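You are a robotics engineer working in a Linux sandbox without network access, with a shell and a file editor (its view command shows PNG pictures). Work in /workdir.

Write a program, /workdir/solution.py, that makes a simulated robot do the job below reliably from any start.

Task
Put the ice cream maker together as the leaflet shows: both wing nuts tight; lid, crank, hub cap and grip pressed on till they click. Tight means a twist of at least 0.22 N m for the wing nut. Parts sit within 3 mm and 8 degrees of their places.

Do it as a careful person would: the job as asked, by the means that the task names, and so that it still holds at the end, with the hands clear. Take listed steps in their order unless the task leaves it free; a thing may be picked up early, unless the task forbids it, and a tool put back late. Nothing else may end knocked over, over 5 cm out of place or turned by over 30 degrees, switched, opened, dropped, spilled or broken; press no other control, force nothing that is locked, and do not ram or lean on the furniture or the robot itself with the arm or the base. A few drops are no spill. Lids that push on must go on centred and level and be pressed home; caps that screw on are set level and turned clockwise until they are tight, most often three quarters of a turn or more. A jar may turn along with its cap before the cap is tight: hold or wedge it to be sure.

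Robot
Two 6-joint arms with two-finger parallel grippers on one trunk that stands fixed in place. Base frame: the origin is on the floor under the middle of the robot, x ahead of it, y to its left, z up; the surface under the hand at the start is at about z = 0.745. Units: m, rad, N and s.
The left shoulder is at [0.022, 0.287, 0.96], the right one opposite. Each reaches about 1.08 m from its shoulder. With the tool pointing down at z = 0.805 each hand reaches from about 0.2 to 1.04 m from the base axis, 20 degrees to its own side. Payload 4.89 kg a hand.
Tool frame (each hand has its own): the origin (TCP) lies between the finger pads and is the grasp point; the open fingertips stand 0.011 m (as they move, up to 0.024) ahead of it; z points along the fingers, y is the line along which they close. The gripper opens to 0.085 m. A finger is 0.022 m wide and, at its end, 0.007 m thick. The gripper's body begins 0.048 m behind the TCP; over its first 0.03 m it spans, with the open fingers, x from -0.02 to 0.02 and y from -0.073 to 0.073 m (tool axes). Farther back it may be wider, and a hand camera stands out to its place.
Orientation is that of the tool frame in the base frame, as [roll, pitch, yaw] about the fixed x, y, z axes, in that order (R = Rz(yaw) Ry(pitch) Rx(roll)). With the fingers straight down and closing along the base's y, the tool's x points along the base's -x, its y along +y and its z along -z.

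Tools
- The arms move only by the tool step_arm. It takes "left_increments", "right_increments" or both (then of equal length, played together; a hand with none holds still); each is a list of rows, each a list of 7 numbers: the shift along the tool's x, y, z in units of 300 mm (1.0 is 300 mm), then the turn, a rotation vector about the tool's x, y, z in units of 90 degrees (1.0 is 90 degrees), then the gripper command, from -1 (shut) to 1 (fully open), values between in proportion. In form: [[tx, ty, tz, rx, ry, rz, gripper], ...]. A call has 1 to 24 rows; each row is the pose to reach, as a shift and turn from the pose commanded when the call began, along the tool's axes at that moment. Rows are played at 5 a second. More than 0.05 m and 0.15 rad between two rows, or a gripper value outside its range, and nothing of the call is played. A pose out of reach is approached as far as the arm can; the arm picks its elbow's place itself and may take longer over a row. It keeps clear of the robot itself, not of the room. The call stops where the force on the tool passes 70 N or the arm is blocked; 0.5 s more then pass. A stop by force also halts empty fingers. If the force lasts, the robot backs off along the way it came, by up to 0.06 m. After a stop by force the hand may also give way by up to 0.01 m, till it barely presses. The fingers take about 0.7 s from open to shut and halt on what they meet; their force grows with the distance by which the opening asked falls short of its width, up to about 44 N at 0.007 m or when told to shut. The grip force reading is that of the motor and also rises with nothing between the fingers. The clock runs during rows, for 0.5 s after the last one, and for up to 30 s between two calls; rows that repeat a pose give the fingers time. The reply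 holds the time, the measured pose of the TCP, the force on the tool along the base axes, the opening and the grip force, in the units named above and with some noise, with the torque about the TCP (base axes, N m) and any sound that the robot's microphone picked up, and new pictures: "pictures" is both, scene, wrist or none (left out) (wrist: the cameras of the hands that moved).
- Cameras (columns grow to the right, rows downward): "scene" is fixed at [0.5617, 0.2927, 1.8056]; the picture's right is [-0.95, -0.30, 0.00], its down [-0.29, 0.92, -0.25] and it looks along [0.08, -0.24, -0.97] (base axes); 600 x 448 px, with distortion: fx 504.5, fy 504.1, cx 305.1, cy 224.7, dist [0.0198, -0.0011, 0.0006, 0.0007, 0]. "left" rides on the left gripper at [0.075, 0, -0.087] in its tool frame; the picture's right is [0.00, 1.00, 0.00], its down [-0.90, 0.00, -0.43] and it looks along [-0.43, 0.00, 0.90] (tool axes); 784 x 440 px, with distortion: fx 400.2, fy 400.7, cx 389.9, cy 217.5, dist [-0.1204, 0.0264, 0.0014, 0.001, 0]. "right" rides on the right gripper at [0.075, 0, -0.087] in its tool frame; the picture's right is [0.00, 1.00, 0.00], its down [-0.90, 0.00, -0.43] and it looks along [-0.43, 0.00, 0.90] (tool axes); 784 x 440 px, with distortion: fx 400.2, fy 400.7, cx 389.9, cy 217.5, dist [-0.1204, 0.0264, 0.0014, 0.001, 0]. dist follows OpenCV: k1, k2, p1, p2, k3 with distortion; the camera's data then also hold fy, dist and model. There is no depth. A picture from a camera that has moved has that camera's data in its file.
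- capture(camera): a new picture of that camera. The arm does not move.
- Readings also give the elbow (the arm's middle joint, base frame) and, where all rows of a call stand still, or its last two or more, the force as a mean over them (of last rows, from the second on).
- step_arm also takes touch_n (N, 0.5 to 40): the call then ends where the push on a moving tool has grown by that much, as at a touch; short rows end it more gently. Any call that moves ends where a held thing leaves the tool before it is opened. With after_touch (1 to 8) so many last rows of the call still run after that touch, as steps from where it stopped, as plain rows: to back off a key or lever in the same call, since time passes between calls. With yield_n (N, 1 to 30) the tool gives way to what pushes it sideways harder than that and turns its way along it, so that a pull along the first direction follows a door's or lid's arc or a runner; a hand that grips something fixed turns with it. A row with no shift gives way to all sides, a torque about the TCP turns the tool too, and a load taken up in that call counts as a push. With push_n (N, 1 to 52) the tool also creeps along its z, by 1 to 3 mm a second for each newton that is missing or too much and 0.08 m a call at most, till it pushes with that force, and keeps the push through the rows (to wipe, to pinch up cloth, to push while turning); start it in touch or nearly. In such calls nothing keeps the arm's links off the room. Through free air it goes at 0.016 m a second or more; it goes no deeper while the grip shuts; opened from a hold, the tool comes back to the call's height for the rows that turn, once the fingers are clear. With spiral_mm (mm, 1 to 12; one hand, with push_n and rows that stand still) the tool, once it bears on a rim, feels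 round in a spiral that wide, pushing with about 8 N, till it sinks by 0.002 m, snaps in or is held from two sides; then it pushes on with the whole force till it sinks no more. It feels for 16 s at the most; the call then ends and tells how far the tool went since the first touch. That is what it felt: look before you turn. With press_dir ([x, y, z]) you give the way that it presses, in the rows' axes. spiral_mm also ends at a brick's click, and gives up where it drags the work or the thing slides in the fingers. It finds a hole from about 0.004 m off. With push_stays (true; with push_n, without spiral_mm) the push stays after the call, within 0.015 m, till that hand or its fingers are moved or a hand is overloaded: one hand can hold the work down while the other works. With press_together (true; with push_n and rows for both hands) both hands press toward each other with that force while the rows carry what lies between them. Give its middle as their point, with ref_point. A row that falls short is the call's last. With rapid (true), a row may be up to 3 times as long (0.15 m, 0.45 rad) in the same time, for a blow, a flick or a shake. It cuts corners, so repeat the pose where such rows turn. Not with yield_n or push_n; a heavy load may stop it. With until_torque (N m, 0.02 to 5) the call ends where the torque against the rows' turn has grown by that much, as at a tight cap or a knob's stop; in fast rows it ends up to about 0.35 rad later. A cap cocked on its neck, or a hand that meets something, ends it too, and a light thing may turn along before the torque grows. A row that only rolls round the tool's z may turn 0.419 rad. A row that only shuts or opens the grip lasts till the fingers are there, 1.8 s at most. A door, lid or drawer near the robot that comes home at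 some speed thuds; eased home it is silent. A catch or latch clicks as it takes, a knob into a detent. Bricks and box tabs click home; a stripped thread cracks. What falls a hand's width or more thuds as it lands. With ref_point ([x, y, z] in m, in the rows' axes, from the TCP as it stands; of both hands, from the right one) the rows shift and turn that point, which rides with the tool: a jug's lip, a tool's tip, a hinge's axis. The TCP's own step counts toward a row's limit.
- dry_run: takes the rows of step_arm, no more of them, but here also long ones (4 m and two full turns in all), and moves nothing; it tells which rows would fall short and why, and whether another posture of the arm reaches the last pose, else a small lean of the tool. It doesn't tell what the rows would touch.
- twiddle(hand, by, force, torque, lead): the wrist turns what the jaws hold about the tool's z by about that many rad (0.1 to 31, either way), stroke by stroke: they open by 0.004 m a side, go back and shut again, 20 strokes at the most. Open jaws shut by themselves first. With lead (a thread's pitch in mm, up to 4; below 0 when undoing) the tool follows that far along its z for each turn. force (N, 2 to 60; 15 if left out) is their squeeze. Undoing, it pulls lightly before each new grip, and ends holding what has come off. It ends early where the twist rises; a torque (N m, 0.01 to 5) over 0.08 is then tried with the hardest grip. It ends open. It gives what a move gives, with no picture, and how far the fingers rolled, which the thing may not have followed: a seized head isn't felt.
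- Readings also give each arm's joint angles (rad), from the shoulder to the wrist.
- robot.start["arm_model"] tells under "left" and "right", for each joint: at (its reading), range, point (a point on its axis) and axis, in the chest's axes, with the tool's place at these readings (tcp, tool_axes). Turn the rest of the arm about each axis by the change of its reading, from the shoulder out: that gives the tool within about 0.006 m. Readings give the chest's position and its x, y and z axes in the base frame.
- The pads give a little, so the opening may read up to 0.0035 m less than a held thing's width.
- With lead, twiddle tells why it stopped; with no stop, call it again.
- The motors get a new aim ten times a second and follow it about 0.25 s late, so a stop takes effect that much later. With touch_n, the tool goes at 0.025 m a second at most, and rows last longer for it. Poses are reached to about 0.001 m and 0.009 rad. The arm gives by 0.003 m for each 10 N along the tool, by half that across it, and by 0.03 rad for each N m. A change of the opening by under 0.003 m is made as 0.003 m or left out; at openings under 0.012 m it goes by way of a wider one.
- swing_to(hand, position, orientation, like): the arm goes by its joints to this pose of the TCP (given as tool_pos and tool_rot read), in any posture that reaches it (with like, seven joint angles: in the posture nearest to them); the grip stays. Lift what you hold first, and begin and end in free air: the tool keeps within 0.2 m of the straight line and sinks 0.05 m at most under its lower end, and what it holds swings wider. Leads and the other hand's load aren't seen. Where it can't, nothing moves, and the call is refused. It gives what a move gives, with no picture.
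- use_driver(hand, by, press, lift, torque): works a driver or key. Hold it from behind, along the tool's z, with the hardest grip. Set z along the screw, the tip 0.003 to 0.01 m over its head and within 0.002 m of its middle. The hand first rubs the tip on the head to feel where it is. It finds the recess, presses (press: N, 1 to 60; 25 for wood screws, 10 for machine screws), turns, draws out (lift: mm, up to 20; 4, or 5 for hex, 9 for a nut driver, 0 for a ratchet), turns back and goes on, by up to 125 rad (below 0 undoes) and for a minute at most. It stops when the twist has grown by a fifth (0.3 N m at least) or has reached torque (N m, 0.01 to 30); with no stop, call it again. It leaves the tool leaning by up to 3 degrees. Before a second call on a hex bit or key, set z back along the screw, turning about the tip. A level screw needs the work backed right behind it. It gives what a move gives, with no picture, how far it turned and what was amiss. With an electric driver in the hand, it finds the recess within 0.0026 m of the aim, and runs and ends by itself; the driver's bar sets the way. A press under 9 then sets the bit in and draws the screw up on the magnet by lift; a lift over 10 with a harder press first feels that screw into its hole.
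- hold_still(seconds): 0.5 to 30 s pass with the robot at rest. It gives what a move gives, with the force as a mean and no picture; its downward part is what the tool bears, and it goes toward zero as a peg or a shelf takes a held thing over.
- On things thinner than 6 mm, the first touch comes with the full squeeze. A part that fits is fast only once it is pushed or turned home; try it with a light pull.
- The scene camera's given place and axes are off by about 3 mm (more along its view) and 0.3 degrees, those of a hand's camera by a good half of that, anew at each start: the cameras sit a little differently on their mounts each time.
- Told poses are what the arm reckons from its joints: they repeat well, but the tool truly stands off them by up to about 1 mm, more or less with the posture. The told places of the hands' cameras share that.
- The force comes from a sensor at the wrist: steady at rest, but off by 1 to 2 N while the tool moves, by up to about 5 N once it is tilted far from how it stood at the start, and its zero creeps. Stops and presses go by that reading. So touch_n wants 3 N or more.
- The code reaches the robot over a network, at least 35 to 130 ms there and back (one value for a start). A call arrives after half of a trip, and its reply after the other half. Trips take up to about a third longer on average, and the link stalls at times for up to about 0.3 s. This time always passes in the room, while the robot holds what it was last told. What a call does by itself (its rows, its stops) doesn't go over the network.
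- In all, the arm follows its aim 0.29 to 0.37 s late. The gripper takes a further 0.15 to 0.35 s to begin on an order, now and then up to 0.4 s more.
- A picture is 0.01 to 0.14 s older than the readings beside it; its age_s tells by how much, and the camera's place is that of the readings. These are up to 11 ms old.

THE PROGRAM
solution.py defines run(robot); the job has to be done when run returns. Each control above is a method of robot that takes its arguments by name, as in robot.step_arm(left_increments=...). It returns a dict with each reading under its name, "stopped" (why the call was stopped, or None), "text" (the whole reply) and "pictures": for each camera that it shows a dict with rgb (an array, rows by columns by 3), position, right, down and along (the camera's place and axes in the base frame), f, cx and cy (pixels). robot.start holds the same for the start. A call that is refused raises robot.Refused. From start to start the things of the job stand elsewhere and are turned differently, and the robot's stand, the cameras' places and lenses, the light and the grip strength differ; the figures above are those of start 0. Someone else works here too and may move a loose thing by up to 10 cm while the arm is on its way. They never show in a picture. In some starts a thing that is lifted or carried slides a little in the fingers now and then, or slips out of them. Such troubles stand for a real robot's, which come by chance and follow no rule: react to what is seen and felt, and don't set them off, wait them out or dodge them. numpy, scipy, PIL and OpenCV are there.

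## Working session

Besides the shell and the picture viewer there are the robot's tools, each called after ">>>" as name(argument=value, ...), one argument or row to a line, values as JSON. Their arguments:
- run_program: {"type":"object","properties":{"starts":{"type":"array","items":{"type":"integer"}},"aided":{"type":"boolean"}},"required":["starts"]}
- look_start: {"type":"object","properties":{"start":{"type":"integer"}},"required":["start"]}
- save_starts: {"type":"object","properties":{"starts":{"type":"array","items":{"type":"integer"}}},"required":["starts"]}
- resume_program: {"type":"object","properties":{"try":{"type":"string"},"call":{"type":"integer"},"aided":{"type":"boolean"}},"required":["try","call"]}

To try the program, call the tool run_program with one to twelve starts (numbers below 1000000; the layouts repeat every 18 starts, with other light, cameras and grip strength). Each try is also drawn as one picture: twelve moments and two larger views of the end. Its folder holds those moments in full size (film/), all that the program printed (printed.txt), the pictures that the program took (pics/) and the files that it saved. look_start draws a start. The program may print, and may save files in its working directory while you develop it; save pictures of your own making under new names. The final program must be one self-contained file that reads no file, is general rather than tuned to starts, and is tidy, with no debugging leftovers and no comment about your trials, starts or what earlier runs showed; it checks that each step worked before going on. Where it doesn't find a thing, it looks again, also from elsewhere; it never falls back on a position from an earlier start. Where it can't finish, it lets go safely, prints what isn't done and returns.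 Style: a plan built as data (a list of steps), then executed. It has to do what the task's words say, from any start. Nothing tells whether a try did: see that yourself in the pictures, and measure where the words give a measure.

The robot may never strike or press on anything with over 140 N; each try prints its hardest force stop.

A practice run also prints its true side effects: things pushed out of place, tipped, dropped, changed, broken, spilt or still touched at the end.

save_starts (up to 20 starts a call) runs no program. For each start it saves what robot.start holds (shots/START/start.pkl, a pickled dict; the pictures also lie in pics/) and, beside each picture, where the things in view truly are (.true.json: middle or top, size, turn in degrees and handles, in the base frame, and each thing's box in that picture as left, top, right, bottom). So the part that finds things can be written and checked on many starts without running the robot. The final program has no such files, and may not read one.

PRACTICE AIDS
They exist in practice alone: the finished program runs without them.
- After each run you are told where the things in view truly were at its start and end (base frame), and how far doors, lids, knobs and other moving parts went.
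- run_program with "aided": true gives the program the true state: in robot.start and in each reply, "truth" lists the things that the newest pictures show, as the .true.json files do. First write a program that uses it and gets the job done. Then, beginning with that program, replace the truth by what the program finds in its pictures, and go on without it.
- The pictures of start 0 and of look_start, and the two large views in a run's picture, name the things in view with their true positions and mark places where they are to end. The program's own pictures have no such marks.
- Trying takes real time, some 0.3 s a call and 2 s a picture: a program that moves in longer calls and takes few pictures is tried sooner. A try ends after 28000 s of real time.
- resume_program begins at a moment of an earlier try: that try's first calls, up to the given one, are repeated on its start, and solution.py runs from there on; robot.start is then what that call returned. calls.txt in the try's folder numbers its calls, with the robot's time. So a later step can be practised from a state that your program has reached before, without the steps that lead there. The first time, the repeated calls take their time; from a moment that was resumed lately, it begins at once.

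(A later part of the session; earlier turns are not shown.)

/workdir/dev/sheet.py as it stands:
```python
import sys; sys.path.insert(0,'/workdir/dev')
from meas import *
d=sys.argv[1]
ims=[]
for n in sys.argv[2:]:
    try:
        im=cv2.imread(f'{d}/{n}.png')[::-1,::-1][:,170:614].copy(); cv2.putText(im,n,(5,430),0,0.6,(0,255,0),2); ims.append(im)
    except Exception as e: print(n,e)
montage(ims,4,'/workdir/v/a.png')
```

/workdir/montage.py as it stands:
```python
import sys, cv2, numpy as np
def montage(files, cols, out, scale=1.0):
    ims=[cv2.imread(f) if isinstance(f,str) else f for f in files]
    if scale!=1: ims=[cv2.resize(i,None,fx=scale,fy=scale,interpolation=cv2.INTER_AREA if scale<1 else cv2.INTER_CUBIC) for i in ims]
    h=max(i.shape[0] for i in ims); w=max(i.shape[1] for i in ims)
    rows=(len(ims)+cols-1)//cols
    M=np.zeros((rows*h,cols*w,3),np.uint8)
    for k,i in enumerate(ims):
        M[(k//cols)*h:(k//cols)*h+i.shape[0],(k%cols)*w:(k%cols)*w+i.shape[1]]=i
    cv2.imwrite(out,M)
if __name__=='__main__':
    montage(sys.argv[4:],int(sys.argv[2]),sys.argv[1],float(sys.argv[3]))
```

```bash
cd /workdir; d=$(ls -d runs/* | tail -1); echo $d; cut -c1-330 $d/printed.txt | sed 's/the force on the tool changed by as much as was asked.*now l/TOUCH/'; tail -1 $d/calls.txt; python3 dev/sheet.py $d nut_own nut_a nut_c nut_over nut_touch nut_free nut_in crank_own crank_b crank_c crank_over crank_in cap_own cap_c cap_over cap_in grip_tilt grip_turned grip_over grip_in
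```

```text
runs/010_start5
grip       t=279.1 p=[0.8714, -0.6121, 1.1468] F=[-1.9, -0.4, -1.7] M=[-0.05, -0.3, 0.12] w=0.0348 g=0.1  
at nut     t=285.8 p=[0.7012, -0.138, 0.7811] F=[-0.2, 0.4, 0.7] M=[-0.06, -0.03, -0.01] w=0.0348 g=0.1  
grip       t=287.6 p=[0.7014, -0.138, 0.7809] F=[-0.2, 0.3, 0.7] M=[-0.03, -0.04, 0.0] w=0.0175 g=49.0  
lift       t=289.2 p=[0.7009, -0.1382, 0.8009] F=[-0.5, 0.3, -0.4] M=[-0.04, -0.07, -0.03] w=0.0175 g=49.5  
over       t=317.9 p=[0.6043, 0.1119, 0.9506] F=[-0.3, 0.3, 0.7] M=[-0.04, -0.04, 0.0] w=0.0175 g=49.1  
nut down   t=320.6 p=[0.6046, 0.1118, 0.9301] F=[-1.0, 0.1, 1.3] M=[-0.06, -0.15, -0.01] w=0.0168 g=48.6 stopped in row 10 (right hand): the force on the tool changed by as much as was asked; the commanded pose now  
   TRUTH nut [([0.604, 0.112, 0.914], 146.0, 0, [0.904, 0.924])]
roll-150   t=323.1 p=[0.6056, 0.1135, 0.9296] F=[4.1, 4.9, 3.4] M=[0.47, -0.53, -0.61] w=0.0184 g=48.6  
   TRUTH nut [([0.606, 0.113, 0.913], -68.0, 15, [0.898, 0.928])]
roll300    t=327.0 p=[0.6032, 0.1108, 0.9267] F=[-2.5, -4.5, 3.1] M=[0.08, 0.18, 0.05] w=0.0168 g=48.6  {'right hand out of reach, approached as far as the arm can': 'row 14 (row 14: joint 6 at its end (1 is at the shoulder); short by 0.0 m and 0.332 rad)'}
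   TRUTH nut [([0.603, 0.111, 0.911], 16.0, 3, [0.9, 0.922]), ([0.776, -0.061, 0.765], -85.0, 0, [0.755, 0.775])]
grip       t=329.1 p=[0.6033, 0.1107, 0.9266] F=[-0.5, -0.3, 0.2] M=[0.05, -0.07, 0.0] w=0.0548 g=0.1  
   TRUTH nut [([0.606, 0.11, 0.91], 16.0, 4, [0.899, 0.921]), ([0.776, -0.061, 0.765], -85.0, 0, [0.755, 0.775])]
roll-90    t=332.2 p=[0.6033, 0.1127, 0.9501] F=[-0.8, -0.1, 0.3] M=[0.01, -0.12, 0.0] w=0.0548 g=0.0  
grip       t=334.9 p=[0.6036, 0.1125, 0.9247] F=[0.5, 0.4, 0.3] M=[0.01, -0.12, 0.02] w=0.0173 g=48.2 stopped in row 1 (right hand): the held thing left the tool; the commanded pose is now the measured one 
twiddle    t=387.2 p=[0.6037, 0.1081, 0.925] F=[-0.7, 0.3, 0.2] M=[-0.05, -0.1, 0.0] w=0.0256 g=0.0  {'fingers rolled': 12.008, 'strokes': 5}
   TRUTH nut [([0.605, 0.107, 0.91], -42.0, 4, [0.898, 0.921])]
grip       t=389.0 p=[0.6037, 0.1081, 0.925] F=[-0.6, 0.3, 0.3] M=[-0.05, -0.09, 0.0] w=0.0548 g=0.1  
grip       t=393.4 p=[0.6037, 0.1079, 0.9848] F=[-0.2, 0.2, 0.1] M=[-0.02, -0.03, 0.0] w=0.0415 g=0.0  
at crank   t=397.9 p=[0.6399, -0.1055, 0.7825] F=[-0.4, 0.6, 0.6] M=[-0.07, -0.07, 0.02] w=0.0415 g=0.0  
grip       t=399.5 p=[0.6399, -0.1055, 0.7827] F=[-0.7, 0.5, 0.9] M=[-0.05, -0.12, 0.01] w=0.026 g=48.7  
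lift       t=400.9 p=[0.64, -0.1054, 0.8321] F=[-0.5, 0.4, -0.5] M=[-0.05, -0.09, -0.01] w=0.026 g=48.7  
over       t=431.6 p=[0.6961, 0.0957, 0.9846] F=[-0.3, 0.4, 0.1] M=[-0.06, -0.09, 0.01] w=0.026 g=48.7  
crank down t=436.2 p=[0.696, 0.0957, 0.9141] F=[-0.4, 0.0, 0.6] M=[-0.01, -0.08, 0.0] w=0.026 g=49.1  
   TRUTH crank [([0.663, 0.101, 0.909], 170.0, 3, [0.883, 0.934])]
push45     t=449.2 p=[0.696, 0.0957, 0.8348] F=[0.4, 0.7, 0.0] M=[-0.1, 0.04, 0.01] w=0.026 g=48.6  
   TRUTH crank [([0.665, 0.101, 0.833], 170.0, 3, [0.807, 0.859])]
grip       t=450.6 p=[0.696, 0.0957, 0.8349] F=[-0.1, 0.8, 0.5] M=[-0.11, -0.02, 0.01] w=0.0415 g=0.0  
   TRUTH crank [([0.647, 0.103, 0.763], 172.0, 13, [0.73, 0.796])]
grip       t=453.9 p=[0.6958, 0.0958, 0.9048] F=[-0.4, 0.4, 0.3] M=[-0.04, -0.08, -0.02] w=0.0376 g=0.1  
at cap     t=461.8 p=[0.5893, -0.2841, 0.7815] F=[-0.5, 0.3, 1.1] M=[-0.03, -0.09, 0.0] w=0.0376 g=0.1  
grip       t=463.4 p=[0.5894, -0.284, 0.7816] F=[-0.4, 0.3, 1.0] M=[-0.01, -0.11, 0.0] w=0.0221 g=49.0  
lift       t=464.5 p=[0.5896, -0.284, 0.8012] F=[-0.8, -0.1, -1.2] M=[0.0, -0.13, -0.01] w=0.0221 g=49.2  
over       t=493.0 p=[0.697, 0.0949, 0.9847] F=[-0.6, 0.5, 0.2] M=[-0.07, -0.09, 0.01] w=0.0216 g=48.4  
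cap down   t=496.7 p=[0.6973, 0.0951, 0.9344] F=[-0.5, 0.3, 0.4] M=[-0.04, -0.08, 0.01] w=0.0216 g=48.7  
   TRUTH cap [([0.698, 0.095, 0.917], -21.0, 0, [0.908, 0.926])]
push45     t=509.7 p=[0.6978, 0.0952, 0.8545] F=[-0.5, 0.6, 0.2] M=[-0.08, -0.08, 0.01] w=0.0216 g=48.4  
   TRUTH cap [([0.698, 0.095, 0.837], -21.0, 0, [0.828, 0.846])]
grip       t=511.1 p=[0.6978, 0.0952, 0.8545] F=[-0.3, 1.1, 0.3] M=[-0.16, -0.06, 0.02] w=0.0384 g=0.1  
   TRUTH cap [([0.815, 0.103, 0.756], 89.0, 86, [0.741, 0.771])]
grip       t=514.3 p=[0.6972, 0.0948, 0.9245] F=[-0.6, 0.3, 0.0] M=[-0.02, -0.1, 0.0] w=0.0424 g=0.1  
G [[-0.569  -0.7193  0.3984  0.7555]
 [-0.5892  0.6947  0.4126 -0.398 ]
 [-0.5736  0.     -0.8192  0.7714]
 [ 0.      0.      0.      1.    ]]
at grip    t=522.3 p=[0.7557, -0.3987, 0.7714] F=[-1.7, 0.5, -0.2] M=[-0.03, -0.19, -0.11] w=0.0424 g=0.0  
grip       t=523.8 p=[0.7557, -0.3987, 0.7714] F=[-1.8, 0.4, 0.2] M=[-0.02, -0.17, -0.1] w=0.0264 g=48.6  
lift       t=525.2 p=[0.7558, -0.3983, 0.8318] F=[-1.7, 0.3, -0.5] M=[0.01, -0.2, -0.12] w=0.0264 g=48.6  
turned     t=528.5 p=[0.7703, -0.3832, 0.8285] F=[1.8, -0.6, -0.3] M=[0.0, 0.13, -0.17] w=0.0211 g=1.7  
grip down  t=529.0 p=[0.7706, -0.3833, 0.8281] F=[1.7, -0.8, -0.5] M=[0.0, 0.14, -0.16] w=0.0 g=36.0 stopped in row 1 (right hand): the held thing left the tool; the commanded pose is now the measured one 
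grip       t=531.0 p=[0.7708, -0.3834, 0.8274] F=[1.9, -0.4, -0.4] M=[-0.02, 0.15, -0.16] w=0.0451 g=0.2  
   TRUTH grip [([0.738, -0.412, 0.758], 134.0, 87, [0.741, 0.774])]
245 532.3 s capture
grip_over 'NoneType' object is not subscriptable
grip_in 'NoneType' object is not subscriptable[ WARN:0@0.322] global loadsave.cpp:275 findDecoder imread_('runs/010_start5/grip_over.png'): can't open/read file: check file path/integrity
[ WARN:0@0.323] global loadsave.cpp:275 findDecoder imread_('runs/010_start5/grip_in.png'): can't open/read file: check file path/integrity
```

View /workdir/v/a.png

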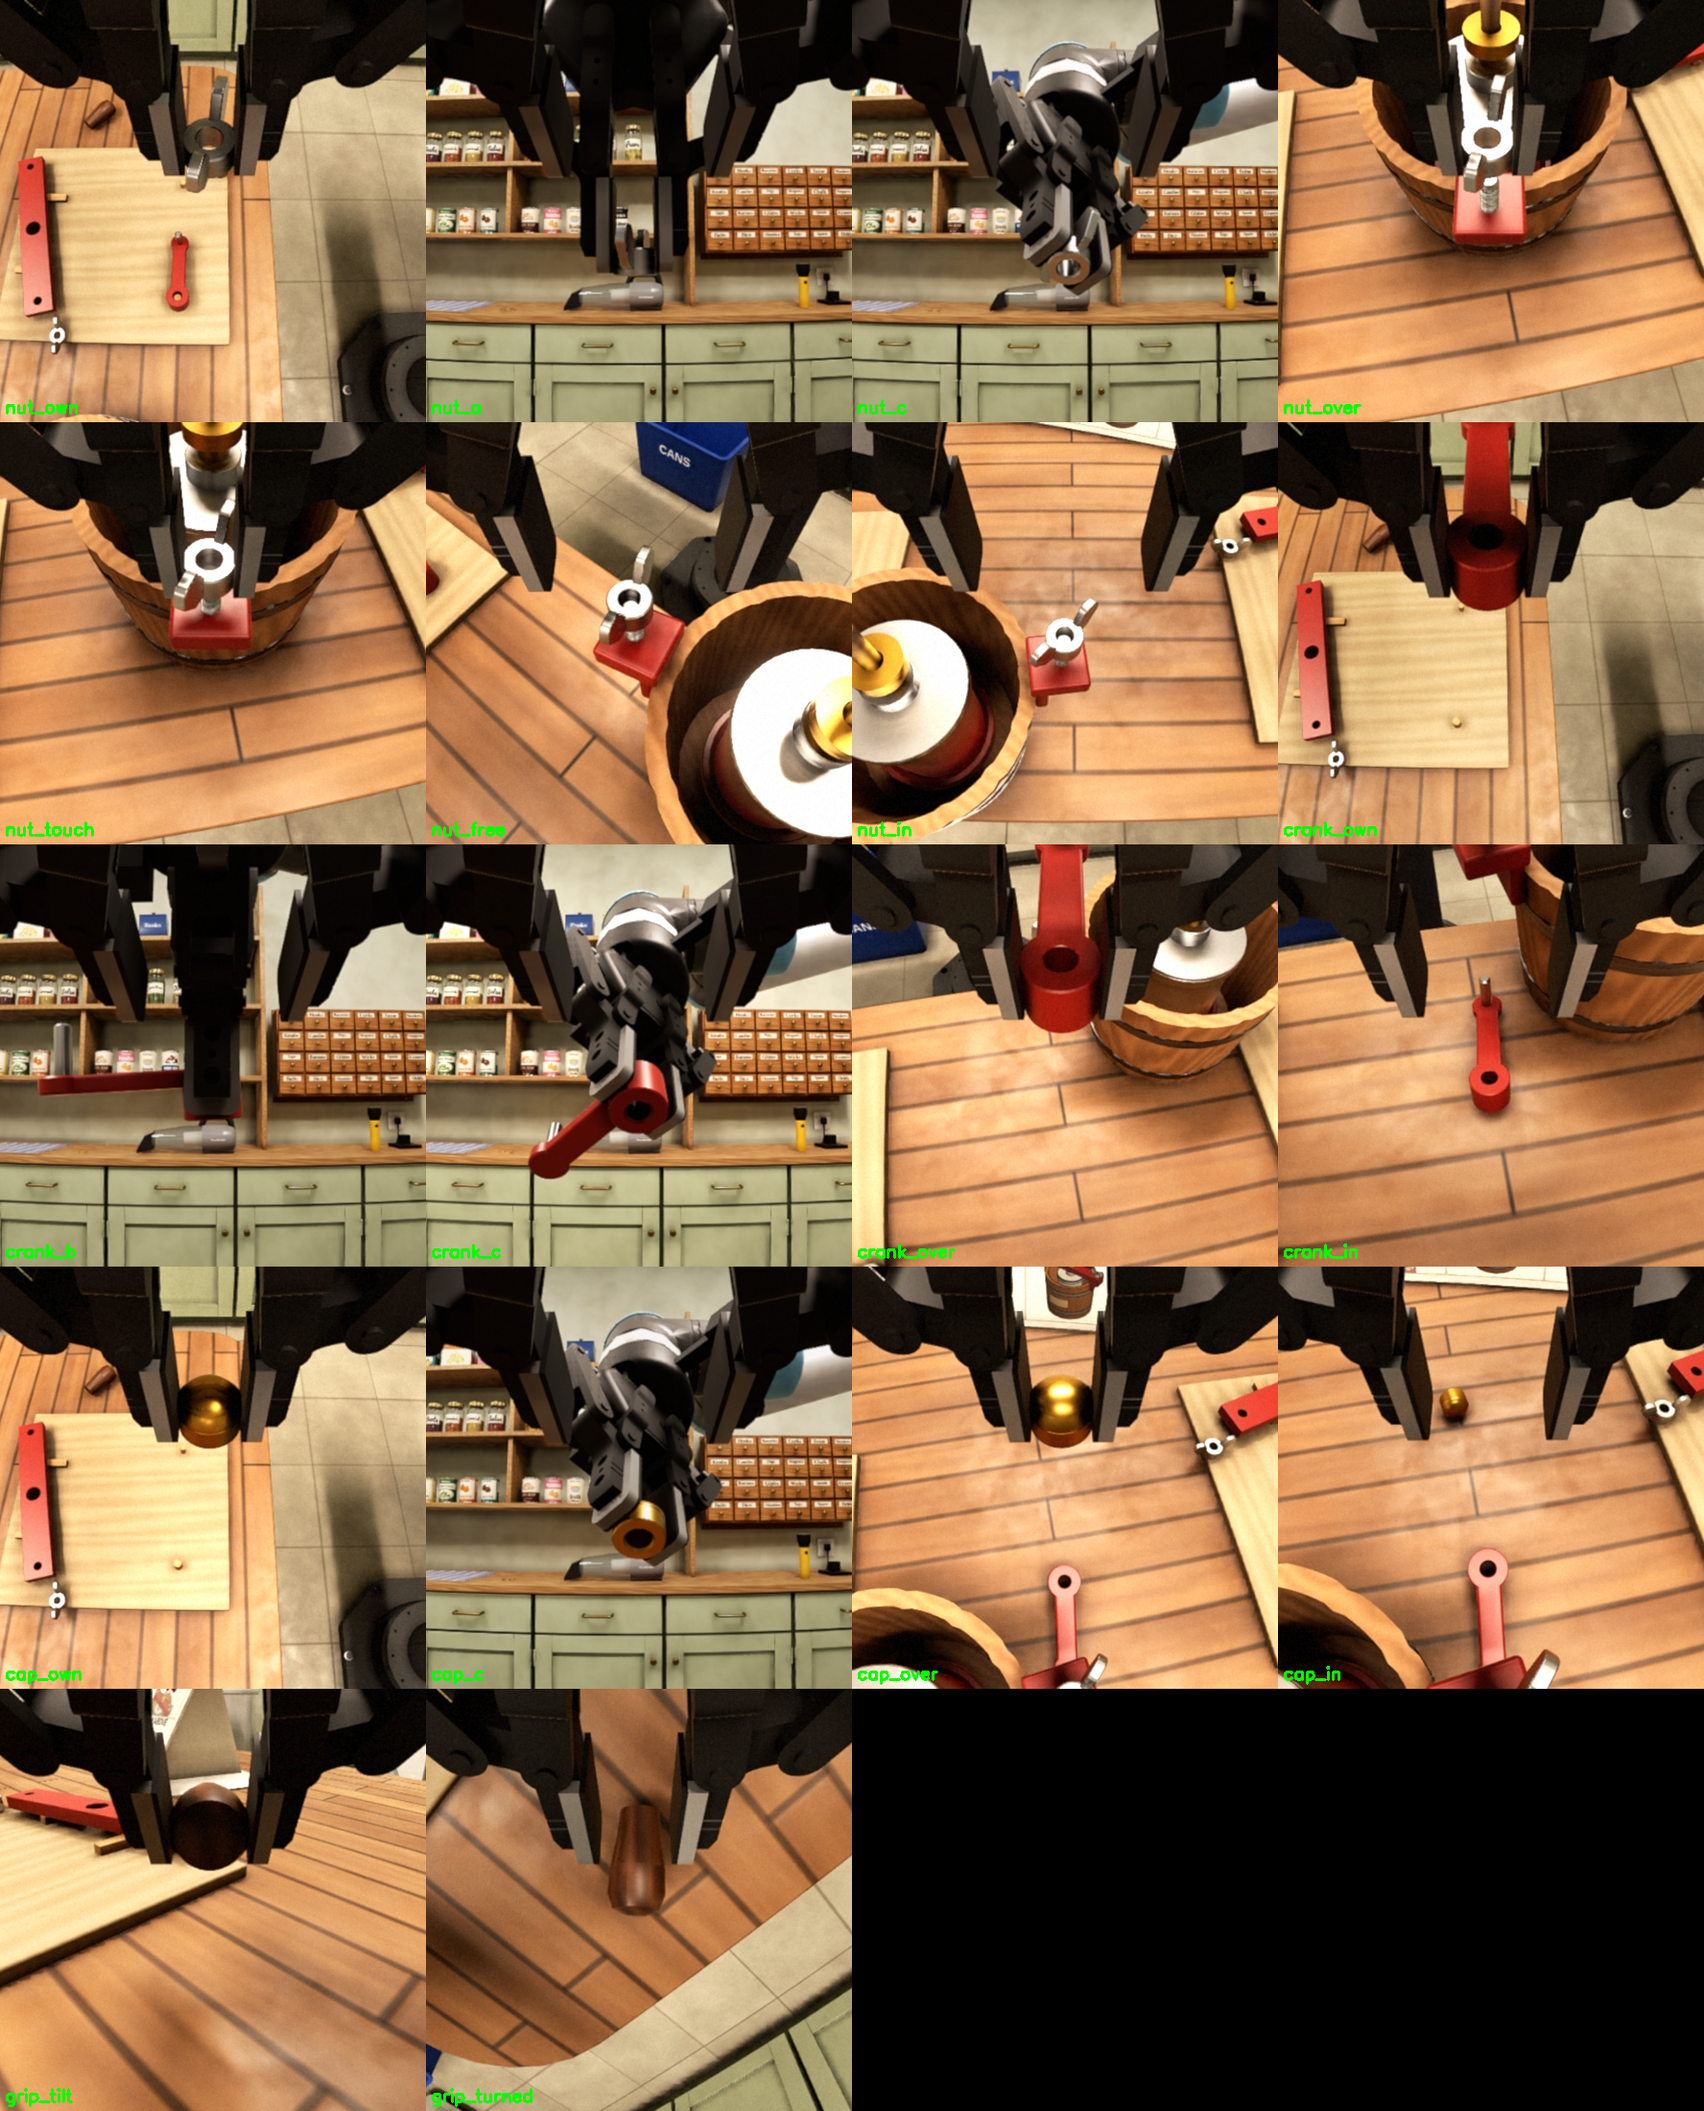

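```bash
cd /workdir; ls; ls src dev runs; cat src/a_base.py; cat dev/exlib2.py
```

```text
dev
montage.py
pics
runs
shots
solution.py
src
start0
v
dev:
e1.py
e2.py
e3.py
e4.py
e5.py
e6.py
e7.py
exlib.py
exlib2.py
meas.py
sheet.py

runs:
002_start16
004_start15
005_start2
006_start10
007_start10
008_start5
009_start5
010_start5

src:
a_base.py
"""Put the ice cream maker together as its leaflet shows.

The hand cameras find every part by fitting its shape to the edges in several
pictures. A part that lies wrongly is stood up first. Then it is picked up,
measured again in the fingers, put in its place by sight and touch, and
checked. The job is the list PLAN near the end of this file.
"""
import itertools
from dataclasses import dataclass, field

import cv2
import numpy as np
from scipy.spatial.transform import Rotation

# ---------------------------------------------------------------- geometry

MM = 0.001
X, Y, Z = np.eye(3)


def unit(v):
    v = np.asarray(v, float)
    return v / np.maximum(np.linalg.norm(v, axis=-1, keepdims=True), 1e-12)


def norm(v):
    return np.linalg.norm(v, axis=-1)


def pose(rot=np.eye(3), at=(0, 0, 0)):
    out = np.eye(4)
    out[:3, :3], out[:3, 3] = rot, at
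    return out


def shift(*xyz):
    return pose(at=np.ravel(xyz))


def turn(axis, degrees):
    return pose(Rotation.from_rotvec(unit(axis) * np.radians(degrees)).as_matrix())


def inv(p):
    return pose(p[:3, :3].T, -p[:3, :3].T @ p[:3, 3])


def carry(p, points):
    """The points, moved by a pose or by each of a stack of poses."""
    return points @ np.swapaxes(p[..., :3, :3], -1, -2) + p[..., None, :3, 3]


def rotvec(p):
    return Rotation.from_matrix(p[..., :3, :3]).as_rotvec()


def angle(a, b):
    return np.degrees(np.arccos(np.clip(unit(a) @ unit(b), -1, 1)))


def tilt(p):
    return angle(p[:3, 2], Z)


def heading(v):
    return np.degrees(np.arctan2(v[1], v[0]))


def swing(a, b):
    """The shortest turn that takes direction a to direction b."""
    axis = np.cross(a, b)
    if norm(axis) < 1e-9:
        axis = np.cross(a, X if abs(unit(a)[0]) < 0.9 else Y)
    return turn(axis, angle(a, b))


def about(point, p):
    """The turn p, made about a point."""
    return shift(point) @ p @ shift(-np.asarray(point))


def blend(a, b, shares):
    """Poses on the straight way from a to b."""
    shares = np.atleast_1d(shares)[:, None]
    out = np.tile(np.eye(4), (len(shares), 1, 1))
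    out[:, :3, :3] = a[:3, :3] @ Rotation.from_rotvec(shares * rotvec(inv(a) @ b)).as_matrix()
    out[:, :3, 3] = a[:3, 3] + shares * (b[:3, 3] - a[:3, 3])
    return out


def gap(a, b):
    """Distance and angle in degrees between two poses."""
    return norm(a[:3, 3] - b[:3, 3]), np.degrees(norm(rotvec(inv(a) @ b)))
import pickle
np.set_printoptions(precision=4, suppress=True, linewidth=160)
DOWN=pose(np.diag([-1.,1,-1]))
CAM=pose(np.array([[0,1,0],[-0.9022,0,-0.4315],[-0.4315,0,0.9022]]).T,[0.075,0,-0.087])
def tip(w): return np.sqrt(0.0575**2-(w/2-0.0057)**2)-0.033
def look(eye,target,down=(1,0,0)):
    a=unit(np.array(target)-eye); d=np.array(down,float); d=unit(d-a*(a@d)); r=np.cross(d,a)
    return pose(np.array([r,d,a]).T,eye)@inv(CAM)
def dn(p,yaw=0): return shift(p)@turn(Z,yaw)@DOWN
class E:
    def __init__(s,robot):
        s.r=robot; s.last=robot.start
        if 'left_tool_pos' not in s.last: s.last=robot.hold_still(seconds=0.5)
        s.g={h:(-1. if s.last[h+'_finger_force']>10 else min(1,s.last[h+'_gripper_width']/0.0425-1)) for h in('left','right')}
    def pose(s,h): return pose(Rotation.from_euler('xyz',s.last[h+'_tool_rot']).as_matrix(),s.last[h+'_tool_pos'])
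    def log(s,h,tag):
        L=s.last
        extra={k:v for k,v in L.items() if not k.startswith(('left_','right_','chest','left joints','right joints','stopped')) and k not in('text','pictures','time_s','truth','stopped')}
        print(f"{tag:10s} t={L['time_s']} p={L[h+'_tool_pos']} F={L[h+'_ft_force']} M={L[h+'_ft_torque']} w={L[h+'_gripper_width']} g={L[h+'_finger_force']}",(L['stopped'] or '')[:110],extra or '')
    def path(s,h,Ts,step=0.044,astep=8,tag=None,hold=1,**kw):
        P=[]; a=s.pose(h)
        for b in Ts:
            d,an=gap(a,b); n=max(1,int(np.ceil(max(d/step,an/astep))))
            P+=list(blend(a,b,np.arange(1,n+1)/n)); a=b
        P+=[a]*hold
        while P:
            D=inv(s.pose(h))@np.array(P[:24]); P=P[24:]
            rows=np.c_[D[:,:3,3]/0.3,rotvec(D)/(np.pi/2),np.full(len(D),s.g[h])]
            s.last=s.r.step_arm(**{h+'_increments':rows.tolist()},**kw)
            if s.last['stopped']: break
        if tag or s.last['stopped']: s.log(h,tag or 'move')
    def move(s,h,T,**kw): s.path(h,[T],**kw)
    def rel(s,h,d,**kw): s.move(h,shift(d)@s.pose(h),**kw)
    def over(s,h,T,z=1.03,**kw):
        a=s.pose(h).copy(); b=T.copy(); a[2,3]=max(z,a[2,3]); b[2,3]=max(z,b[2,3]); s.path(h,[a,b,T],**kw)
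    def grip(s,h,w):
        s.g[h]=float(np.clip(w/0.0425-1,-1,1))
        s.last=s.r.step_arm(**{h+'_increments':[[0,0,0,0,0,0,s.g[h]]]}); s.log(h,'grip')
    def push(s,h,n,rows=10,**kw):
        s.last=s.r.step_arm(**{h+'_increments':[[0,0,0,0,0,0,s.g[h]]]*rows},push_n=n,**kw); s.log(h,f'push{n}')
    def snap(s,cam,name):
        r=s.r.capture(camera=cam); p=r['pictures'][cam]
        pickle.dump({'pic':p,'truth':r.get('truth'),'read':{k:v for k,v in s.last.items() if k not in('pictures','truth')}},open(f'{name}.pkl','wb'))
        cv2.imwrite(f'{name}.png',p['rgb'][:,:,::-1]); return r
    def truth(s,name,cam='scene'):
        r=s.r.capture(camera=cam)
        l=[t for t in r['truth'] if t['name'].endswith(name)]
        print('   TRUTH',name,[(t['centre'],t['yaw'],t['tilt'],t['foot_top_z']) for t in l]); return l
    def park(s,h): s.over(h,dn([0.5,0.5 if h=='left' else -0.5,1.08]))
    def show(s,h,name,dz=0.02,d=0.17):
        o='left' if h=='right' else 'right'; sg=1 if h=='left' else -1
        c=np.array([0.6,0.08*sg,1.1])
        s.over(h,dn(c+[0,0,dz],90*sg),z=1.1); s.snap(h,name+'_own')
        eye=c+[0,-sg*d,0.0]
        s.over(o,look(eye+[0,-0.1*sg,0],c+[0,0,0.0],(0,0,1)),z=1.1)
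        s.move(o,look(eye,c+[0,0,0.02],(0,0,1))); s.snap(o,name+'_a')
        s.move(h,dn(c+[0,0,dz],0)); s.snap(o,name+'_b')
        s.move(h,about(c,turn(X,-50*sg))@dn(c+[0,0,dz],45*sg)); s.snap(o,name+'_c')
        s.move(h,dn(c+[0,0,dz],0))
        s.rel(o,[0,-0.15*sg,0]); s.park(o)
```

```bash
cd /workdir; cat dev/meas.py; cat dev/e7.py; cat dev/sheet.py; cat shots/5/pics/*scene*.true.json | head -150
```

```text
import sys,pickle,glob,json
sys.path.insert(0,'/workdir'); sys.path.insert(0,'/workdir/src')
from a_base import *
from montage import montage
np.set_printoptions(precision=4,suppress=True,linewidth=170)
def load(f): return pickle.load(open(f,'rb'))['pic']
def cam(p):
    R=np.array([p['right'],p['down'],p['along']]); U,_,V=np.linalg.svd(R); R=U@V
    K=np.array([[p['f'],0,p['cx']],[0,p['fy'],p['cy']],[0,0,1]])
    return R,np.array(p['position']),K,np.array(p['dist'])
def ortho(p,frame,half,px=0.0002,grid=0.01):
    """picture resampled on the xy plane of frame; x right, y up"""
    R,c,K,d=cam(p); hx,hy=(half,half) if np.isscalar(half) else half
    xs=np.arange(-hx,hx+1e-9,px); ys=np.arange(hy,-hy-1e-9,-px)
    P=np.stack([*np.meshgrid(xs,ys),np.zeros((len(ys),len(xs)))],-1).reshape(-1,3)
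    P=(carry(frame,P)-c)@R.T
    x,y=P[:,0]/P[:,2],P[:,1]/P[:,2]; r=x*x+y*y; k=1+d[0]*r+d[1]*r*r
    u=K[0,0]*(x*k+2*d[2]*x*y+d[3]*(r+2*x*x))+K[0,2]; v=K[1,1]*(y*k+d[2]*(r+2*y*y)+2*d[3]*x*y)+K[1,2]
    im=cv2.remap(p['rgb'][:,:,::-1].copy(),u.reshape(len(ys),-1).astype('f'),v.reshape(len(ys),-1).astype('f'),cv2.INTER_CUBIC)
    ov=im.copy()
    if grid:
        for k in range(-30,31):
            a=int(round((k*grid+hx)/px)); b=int(round((hy-k*grid)/px))
            col=(255,0,0) if k==0 else (255,255,0)
            cv2.line(ov,(a,0),(a,len(ys)),col,1); cv2.line(ov,(0,b),(len(xs),b),col,1)
    return cv2.addWeighted(im,0.65,ov,0.35,0)
def run(robot):
    x=E(robot); h='right'
    tub=np.array([0.6965,0.0955,0])
    x.rel(h,[0,0,0.06]); x.grip(h,0.035)
    for k in range(3):
        x.over(h,dn([0.701,-0.138,0.755+0.002+tip(0.018)],3),z=1.0,tag='at nut'); x.grip(h,0)
        x.rel(h,[0,0,0.02],step=0.01,tag='lift')
        if x.last[h+'_gripper_width']>0.01: break
        x.grip(h,0.035)
    x.show(h,'nut',0.02,0.16)
    s=tub+0.094*np.array([np.cos(np.radians(170)),np.sin(np.radians(170)),0])
    x.over(h,dn(s+[0,0,0.95],-10),z=1.05,tag='over'); x.snap(h,'nut_over')
    x.rel(h,[0,0,-0.04],step=0.003,touch_n=4,tag='nut down'); x.snap(h,'nut_touch'); x.truth('nut',h)
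    def roll(deg,**kw):
        n=int(np.ceil(abs(deg)/22))
        x.last=robot.step_arm(right_increments=[[0,0,0,0,0,deg*k/n/90,x.g[h]] for k in range(1,n+1)],**kw); x.log(h,f'roll{deg}')
    roll(-150,push_n=4); x.truth('nut',h)
    roll(300,push_n=4,until_torque=0.15); x.truth('nut',h)
    x.grip(h,0.055); x.rel(h,[0,0,0.025]); x.snap(h,'nut_free'); x.truth('nut',h)
    roll(-90); x.rel(h,[0,0,-0.025]); x.grip(h,0)
    x.last=robot.twiddle(hand=h,by=12,force=20,torque=0.3,lead=1.25); x.log(h,'twiddle'); x.snap(h,'nut_tw'); x.truth('nut',h)
    x.g[h]=x.last[h+'_gripper_width']/0.0425-1
    x.grip(h,0.055)
    x.rel(h,[0,0,0.06]); x.move(h,dn(x.pose(h)[:3,3],0)); x.snap(h,'nut_in')
    # crank
    x.grip(h,0.042)
    x.over(h,dn([0.64,-0.138+0.032,0.755+0.003+tip(0.026)],-90),z=1.0,tag='at crank'); x.grip(h,0)
    x.rel(h,[0,0,0.05],tag='lift'); x.show(h,'crank',0.02,0.17)
    x.over(h,dn(tub+[0,0,0.985],170),z=1.05,tag='over'); x.snap(h,'crank_over')
    x.rel(h,[0,0,-0.07],step=0.004,touch_n=5,tag='crank down'); x.snap(h,'crank_touch'); x.truth('crank',h)
    x.push(h,45,5,spiral_mm=3); x.truth('crank',h)
    x.grip(h,0.042); x.rel(h,[0,0,0.07]); x.snap(h,'crank_in'); x.truth('crank',h)
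    # cap
    x.grip(h,0.038)
    x.over(h,dn([0.59,-0.284,0.755+0.002+tip(0.022)],0),z=1.03,tag='at cap'); x.grip(h,0)
    x.rel(h,[0,0,0.02],tag='lift'); x.show(h,'cap',0.02,0.16)
    x.over(h,dn(tub+[0,0,0.985],-10),z=1.05,tag='over'); x.snap(h,'cap_over')
    x.rel(h,[0,0,-0.05],step=0.004,touch_n=5,tag='cap down'); x.snap(h,'cap_touch'); x.truth('cap',h)
    x.push(h,45,5,spiral_mm=3); x.truth('cap',h)
    x.grip(h,0.038); x.rel(h,[0,0,0.07]); x.snap(h,'cap_in'); x.truth('cap',h)
    # grip
    x.grip(h,0.042)
    a=np.array([np.cos(np.radians(226)),np.sin(np.radians(226)),0.06]); c=np.array([0.77,-0.383,0.758])+a*0.012
    side=np.cross(Z,unit(a*[1,1,0]))
    G=shift(c)@turn(side,35)@dn([0,0,0],46)@shift(0,0,-0.0155)
    print('G',G)
    x.over(h,G@shift(0,0,-0.05),z=1.03); x.move(h,G,step=0.01,touch_n=8,tag='at grip'); x.grip(h,0)
    x.rel(h,[0,0,0.06],tag='lift'); x.snap(h,'grip_tilt')
    U=about(c,swing(a,Z))@G
    x.move(h,shift(0,0,0.06)@U,tag='turned'); x.snap(h,'grip_turned')
    x.rel(h,[0,0,-0.05],step=0.004,touch_n=4,tag='grip down'); x.grip(h,0.045); x.move(h,x.pose(h)@shift(0,0,-0.07)); x.snap(h,'grip_stands')
    t=x.truth('grip',h)[0]
    if t['tilt']<5:
        x.over(h,dn([*t['centre'][:2],0.745+0.024+tip(0.027)],0),z=0.9,tag='at grip'); x.grip(h,0)
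        x.rel(h,[0,0,0.02],tag='lift'); x.show(h,'grip',0.03,0.16)
        pin=tub+0.068*np.array([np.cos(np.radians(170)),np.sin(np.radians(170)),0])
        x.over(h,dn(pin+[0,0,1.02],-10),z=1.05,tag='over'); x.snap(h,'grip_over')
        x.rel(h,[0,0,-0.06],step=0.004,touch_n=5,tag='grip down'); x.snap(h,'grip_touch'); x.truth('grip',h)
        x.push(h,45,5,spiral_mm=3); x.truth('grip',h)
        x.grip(h,0.042); x.rel(h,[0,0,0.07]); x.snap(h,'grip_in'); x.truth('grip',h)
import sys; sys.path.insert(0,'/workdir/dev')
from meas import *
d=sys.argv[1]
ims=[]
for n in sys.argv[2:]:
    try:
        im=cv2.imread(f'{d}/{n}.png')[::-1,::-1][:,170:614].copy(); cv2.putText(im,n,(5,430),0,0.6,(0,255,0),2); ims.append(im)
    except Exception as e: print(n,e)
montage(ims,4,'/workdir/v/a.png')
{"time_s": 0.0, "things": [{"name": "ice cream maker tub", "centre": [0.697, 0.095, 0.826], "size": [0.216, 0.16, 0.163], "yaw": 170.0, "tilt": 0, "foot_top_z": [0.745, 0.908], "box": [269, 163, 332, 230]}, {"name": "cream can", "centre": [0.784, 0.5, 0.807], "size": [0.076, 0.076, 0.105], "yaw": -4.0, "tilt": 0, "foot_top_z": [0.755, 0.86], "box": [198, 314, 237, 348]}, {"name": "dasher", "centre": [0.789, 0.321, 0.841], "size": [0.068, 0.068, 0.172], "yaw": 44.0, "tilt": 0, "foot_top_z": [0.755, 0.927], "box": [232, 253, 260, 280]}, {"name": "freezer bridge", "centre": [0.82, -0.19, 0.769], "size": [0.216, 0.034, 0.012], "yaw": -90.0, "tilt": 0, "foot_top_z": [0.763, 0.775], "box": [283, 75, 319, 140]}, {"name": "shaft bushing", "centre": [0.664, 0.354, 0.765], "size": [0.03, 0.03, 0.021], "yaw": -113.0, "tilt": 0, "foot_top_z": [0.755, 0.776], "box": [280, 288, 291, 301]}, {"name": "cream can lid", "centre": [0.628, 0.529, 0.767], "size": [0.084, 0.084, 0.024], "yaw": 21.0, "tilt": 0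, "foot_top_z": [0.755, 0.779], "box": [258, 348, 291, 383]}, {"name": "wing nut", "centre": [0.701, -0.138, 0.765], "size": [0.043, 0.018, 0.02], "yaw": 170.0, "tilt": 0, "foot_top_z": [0.755, 0.775], "box": [326, 129, 340, 138]}, {"name": "wing nut", "centre": [0.776, -0.061, 0.765], "size": [0.043, 0.018, 0.02], "yaw": -85.0, "tilt": 0, "foot_top_z": [0.755, 0.775], "box": [297, 141, 303, 155]}, {"name": "freezer crank", "centre": [0.64, -0.138, 0.777], "size": [0.09, 0.026, 0.046], "yaw": -90.0, "tilt": 3, "foot_top_z": [0.751, 0.802], "box": [345, 124, 360, 155]}, {"name": "hub cap", "centre": [0.59, -0.284, 0.764], "size": [0.022, 0.022, 0.018], "yaw": -2.0, "tilt": 0, "foot_top_z": [0.755, 0.773], "box": [379, 101, 387, 110]}, {"name": "crank grip", "centre": [0.77, -0.383, 0.758], "size": [0.027, 0.027, 0.05], "yaw": 136.0, "tilt": 86, "foot_top_z": [0.738, 0.777], "box": [329, 56, 346, 69]}, {"name": "second ice cream maker parts board", "centre": [0.72, -0.19, 0.759], "size": [0.27, 0.28, 0.028], "yaw": -90.0, "tilt": 0, "foot_top_z": [0.745, 0.773], "box": [274, 70, 389, 166]}, {"name": "first ice cream maker parts board", "centre": [0.696, 0.411, 0.756], "size": [0.27, 0.28, 0.023], "yaw": -90.0, "tilt": 0, "foot_top_z": [0.745, 0.768], "box": [198, 247, 333, 383]}]}
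```

View /workdir/start0/pics/000_scene.png

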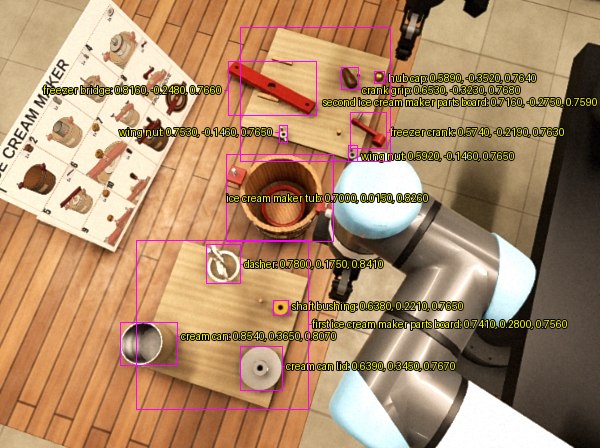

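```bash
cd /workdir; ls runs/005_start2 runs/010_start5 runs/007_start10; python dev/sheet.py runs/010_start5 nut_own nut_a nut_b nut_c crank_own crank_a crank_b crank_c cap_own cap_a cap_b cap_c
```

```text
runs/005_start2:
bridge4_0.pkl
bridge4_0.png
bridge4_1.pkl
bridge4_1.png
bush5_0.pkl
bush5_0.png
bush5_1.pkl
bush5_1.png
calls.txt
can2_0.pkl
can2_0.png
can2_1.pkl
can2_1.png
can2_2.pkl
can2_2.png
can2_3.pkl
can2_3.png
cap10_0.pkl
cap10_0.png
cap10_1.pkl
cap10_1.png
crank9_0.pkl
crank9_0.png
crank9_1.pkl
crank9_1.png
dasher3_0.pkl
dasher3_0.png
dasher3_1.pkl
dasher3_1.png
dasher3_2.pkl
dasher3_2.png
dasher3_3.pkl
dasher3_3.png
film
film.png
grip11_0.pkl
grip11_0.png
grip11_1.pkl
grip11_1.png
lid6_0.pkl
lid6_0.png
lid6_1.pkl
lid6_1.png
nut7_0.pkl
nut7_0.png
nut7_1.pkl
nut7_1.png
nut8_0.pkl
nut8_0.png
nut8_1.pkl
nut8_1.png
pics
printed.txt
solution.py
tub1_0.pkl
tub1_0.png
tub1_1.pkl
tub1_1.png
tub1_2.pkl
tub1_2.png
tub1_3.pkl
tub1_3.png

runs/007_start10:
arm.pkl
arm.png
arm_read.pkl
back.pkl
back.png
back_read.pkl
calls.txt
film
film.png
front.pkl
front.png
front2.pkl
front2.png
front2_read.pkl
front_read.pkl
pics
printed.txt
side.pkl
side.png
side_read.pkl
solution.py
tub.pkl
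tub.png
tub_read.pkl

runs/010_start5:
calls.txt
cap_a.pkl
cap_a.png
cap_b.pkl
cap_b.png
cap_c.pkl
cap_c.png
cap_in.pkl
cap_in.png
cap_over.pkl
cap_over.png
cap_own.pkl
cap_own.png
cap_touch.pkl
cap_touch.png
crank_a.pkl
crank_a.png
crank_b.pkl
crank_b.png
crank_c.pkl
crank_c.png
crank_in.pkl
crank_in.png
crank_over.pkl
crank_over.png
crank_own.pkl
crank_own.png
crank_touch.pkl
crank_touch.png
film
film.png
grip_stands.pkl
grip_stands.png
grip_tilt.pkl
grip_tilt.png
grip_turned.pkl
grip_turned.png
nut_a.pkl
nut_a.png
nut_b.pkl
nut_b.png
nut_c.pkl
nut_c.png
nut_free.pkl
nut_free.png
nut_in.pkl
nut_in.png
nut_over.pkl
nut_over.png
nut_own.pkl
nut_own.png
nut_touch.pkl
nut_touch.png
nut_tw.pkl
nut_tw.png
pics
printed.txt
solution.py
```

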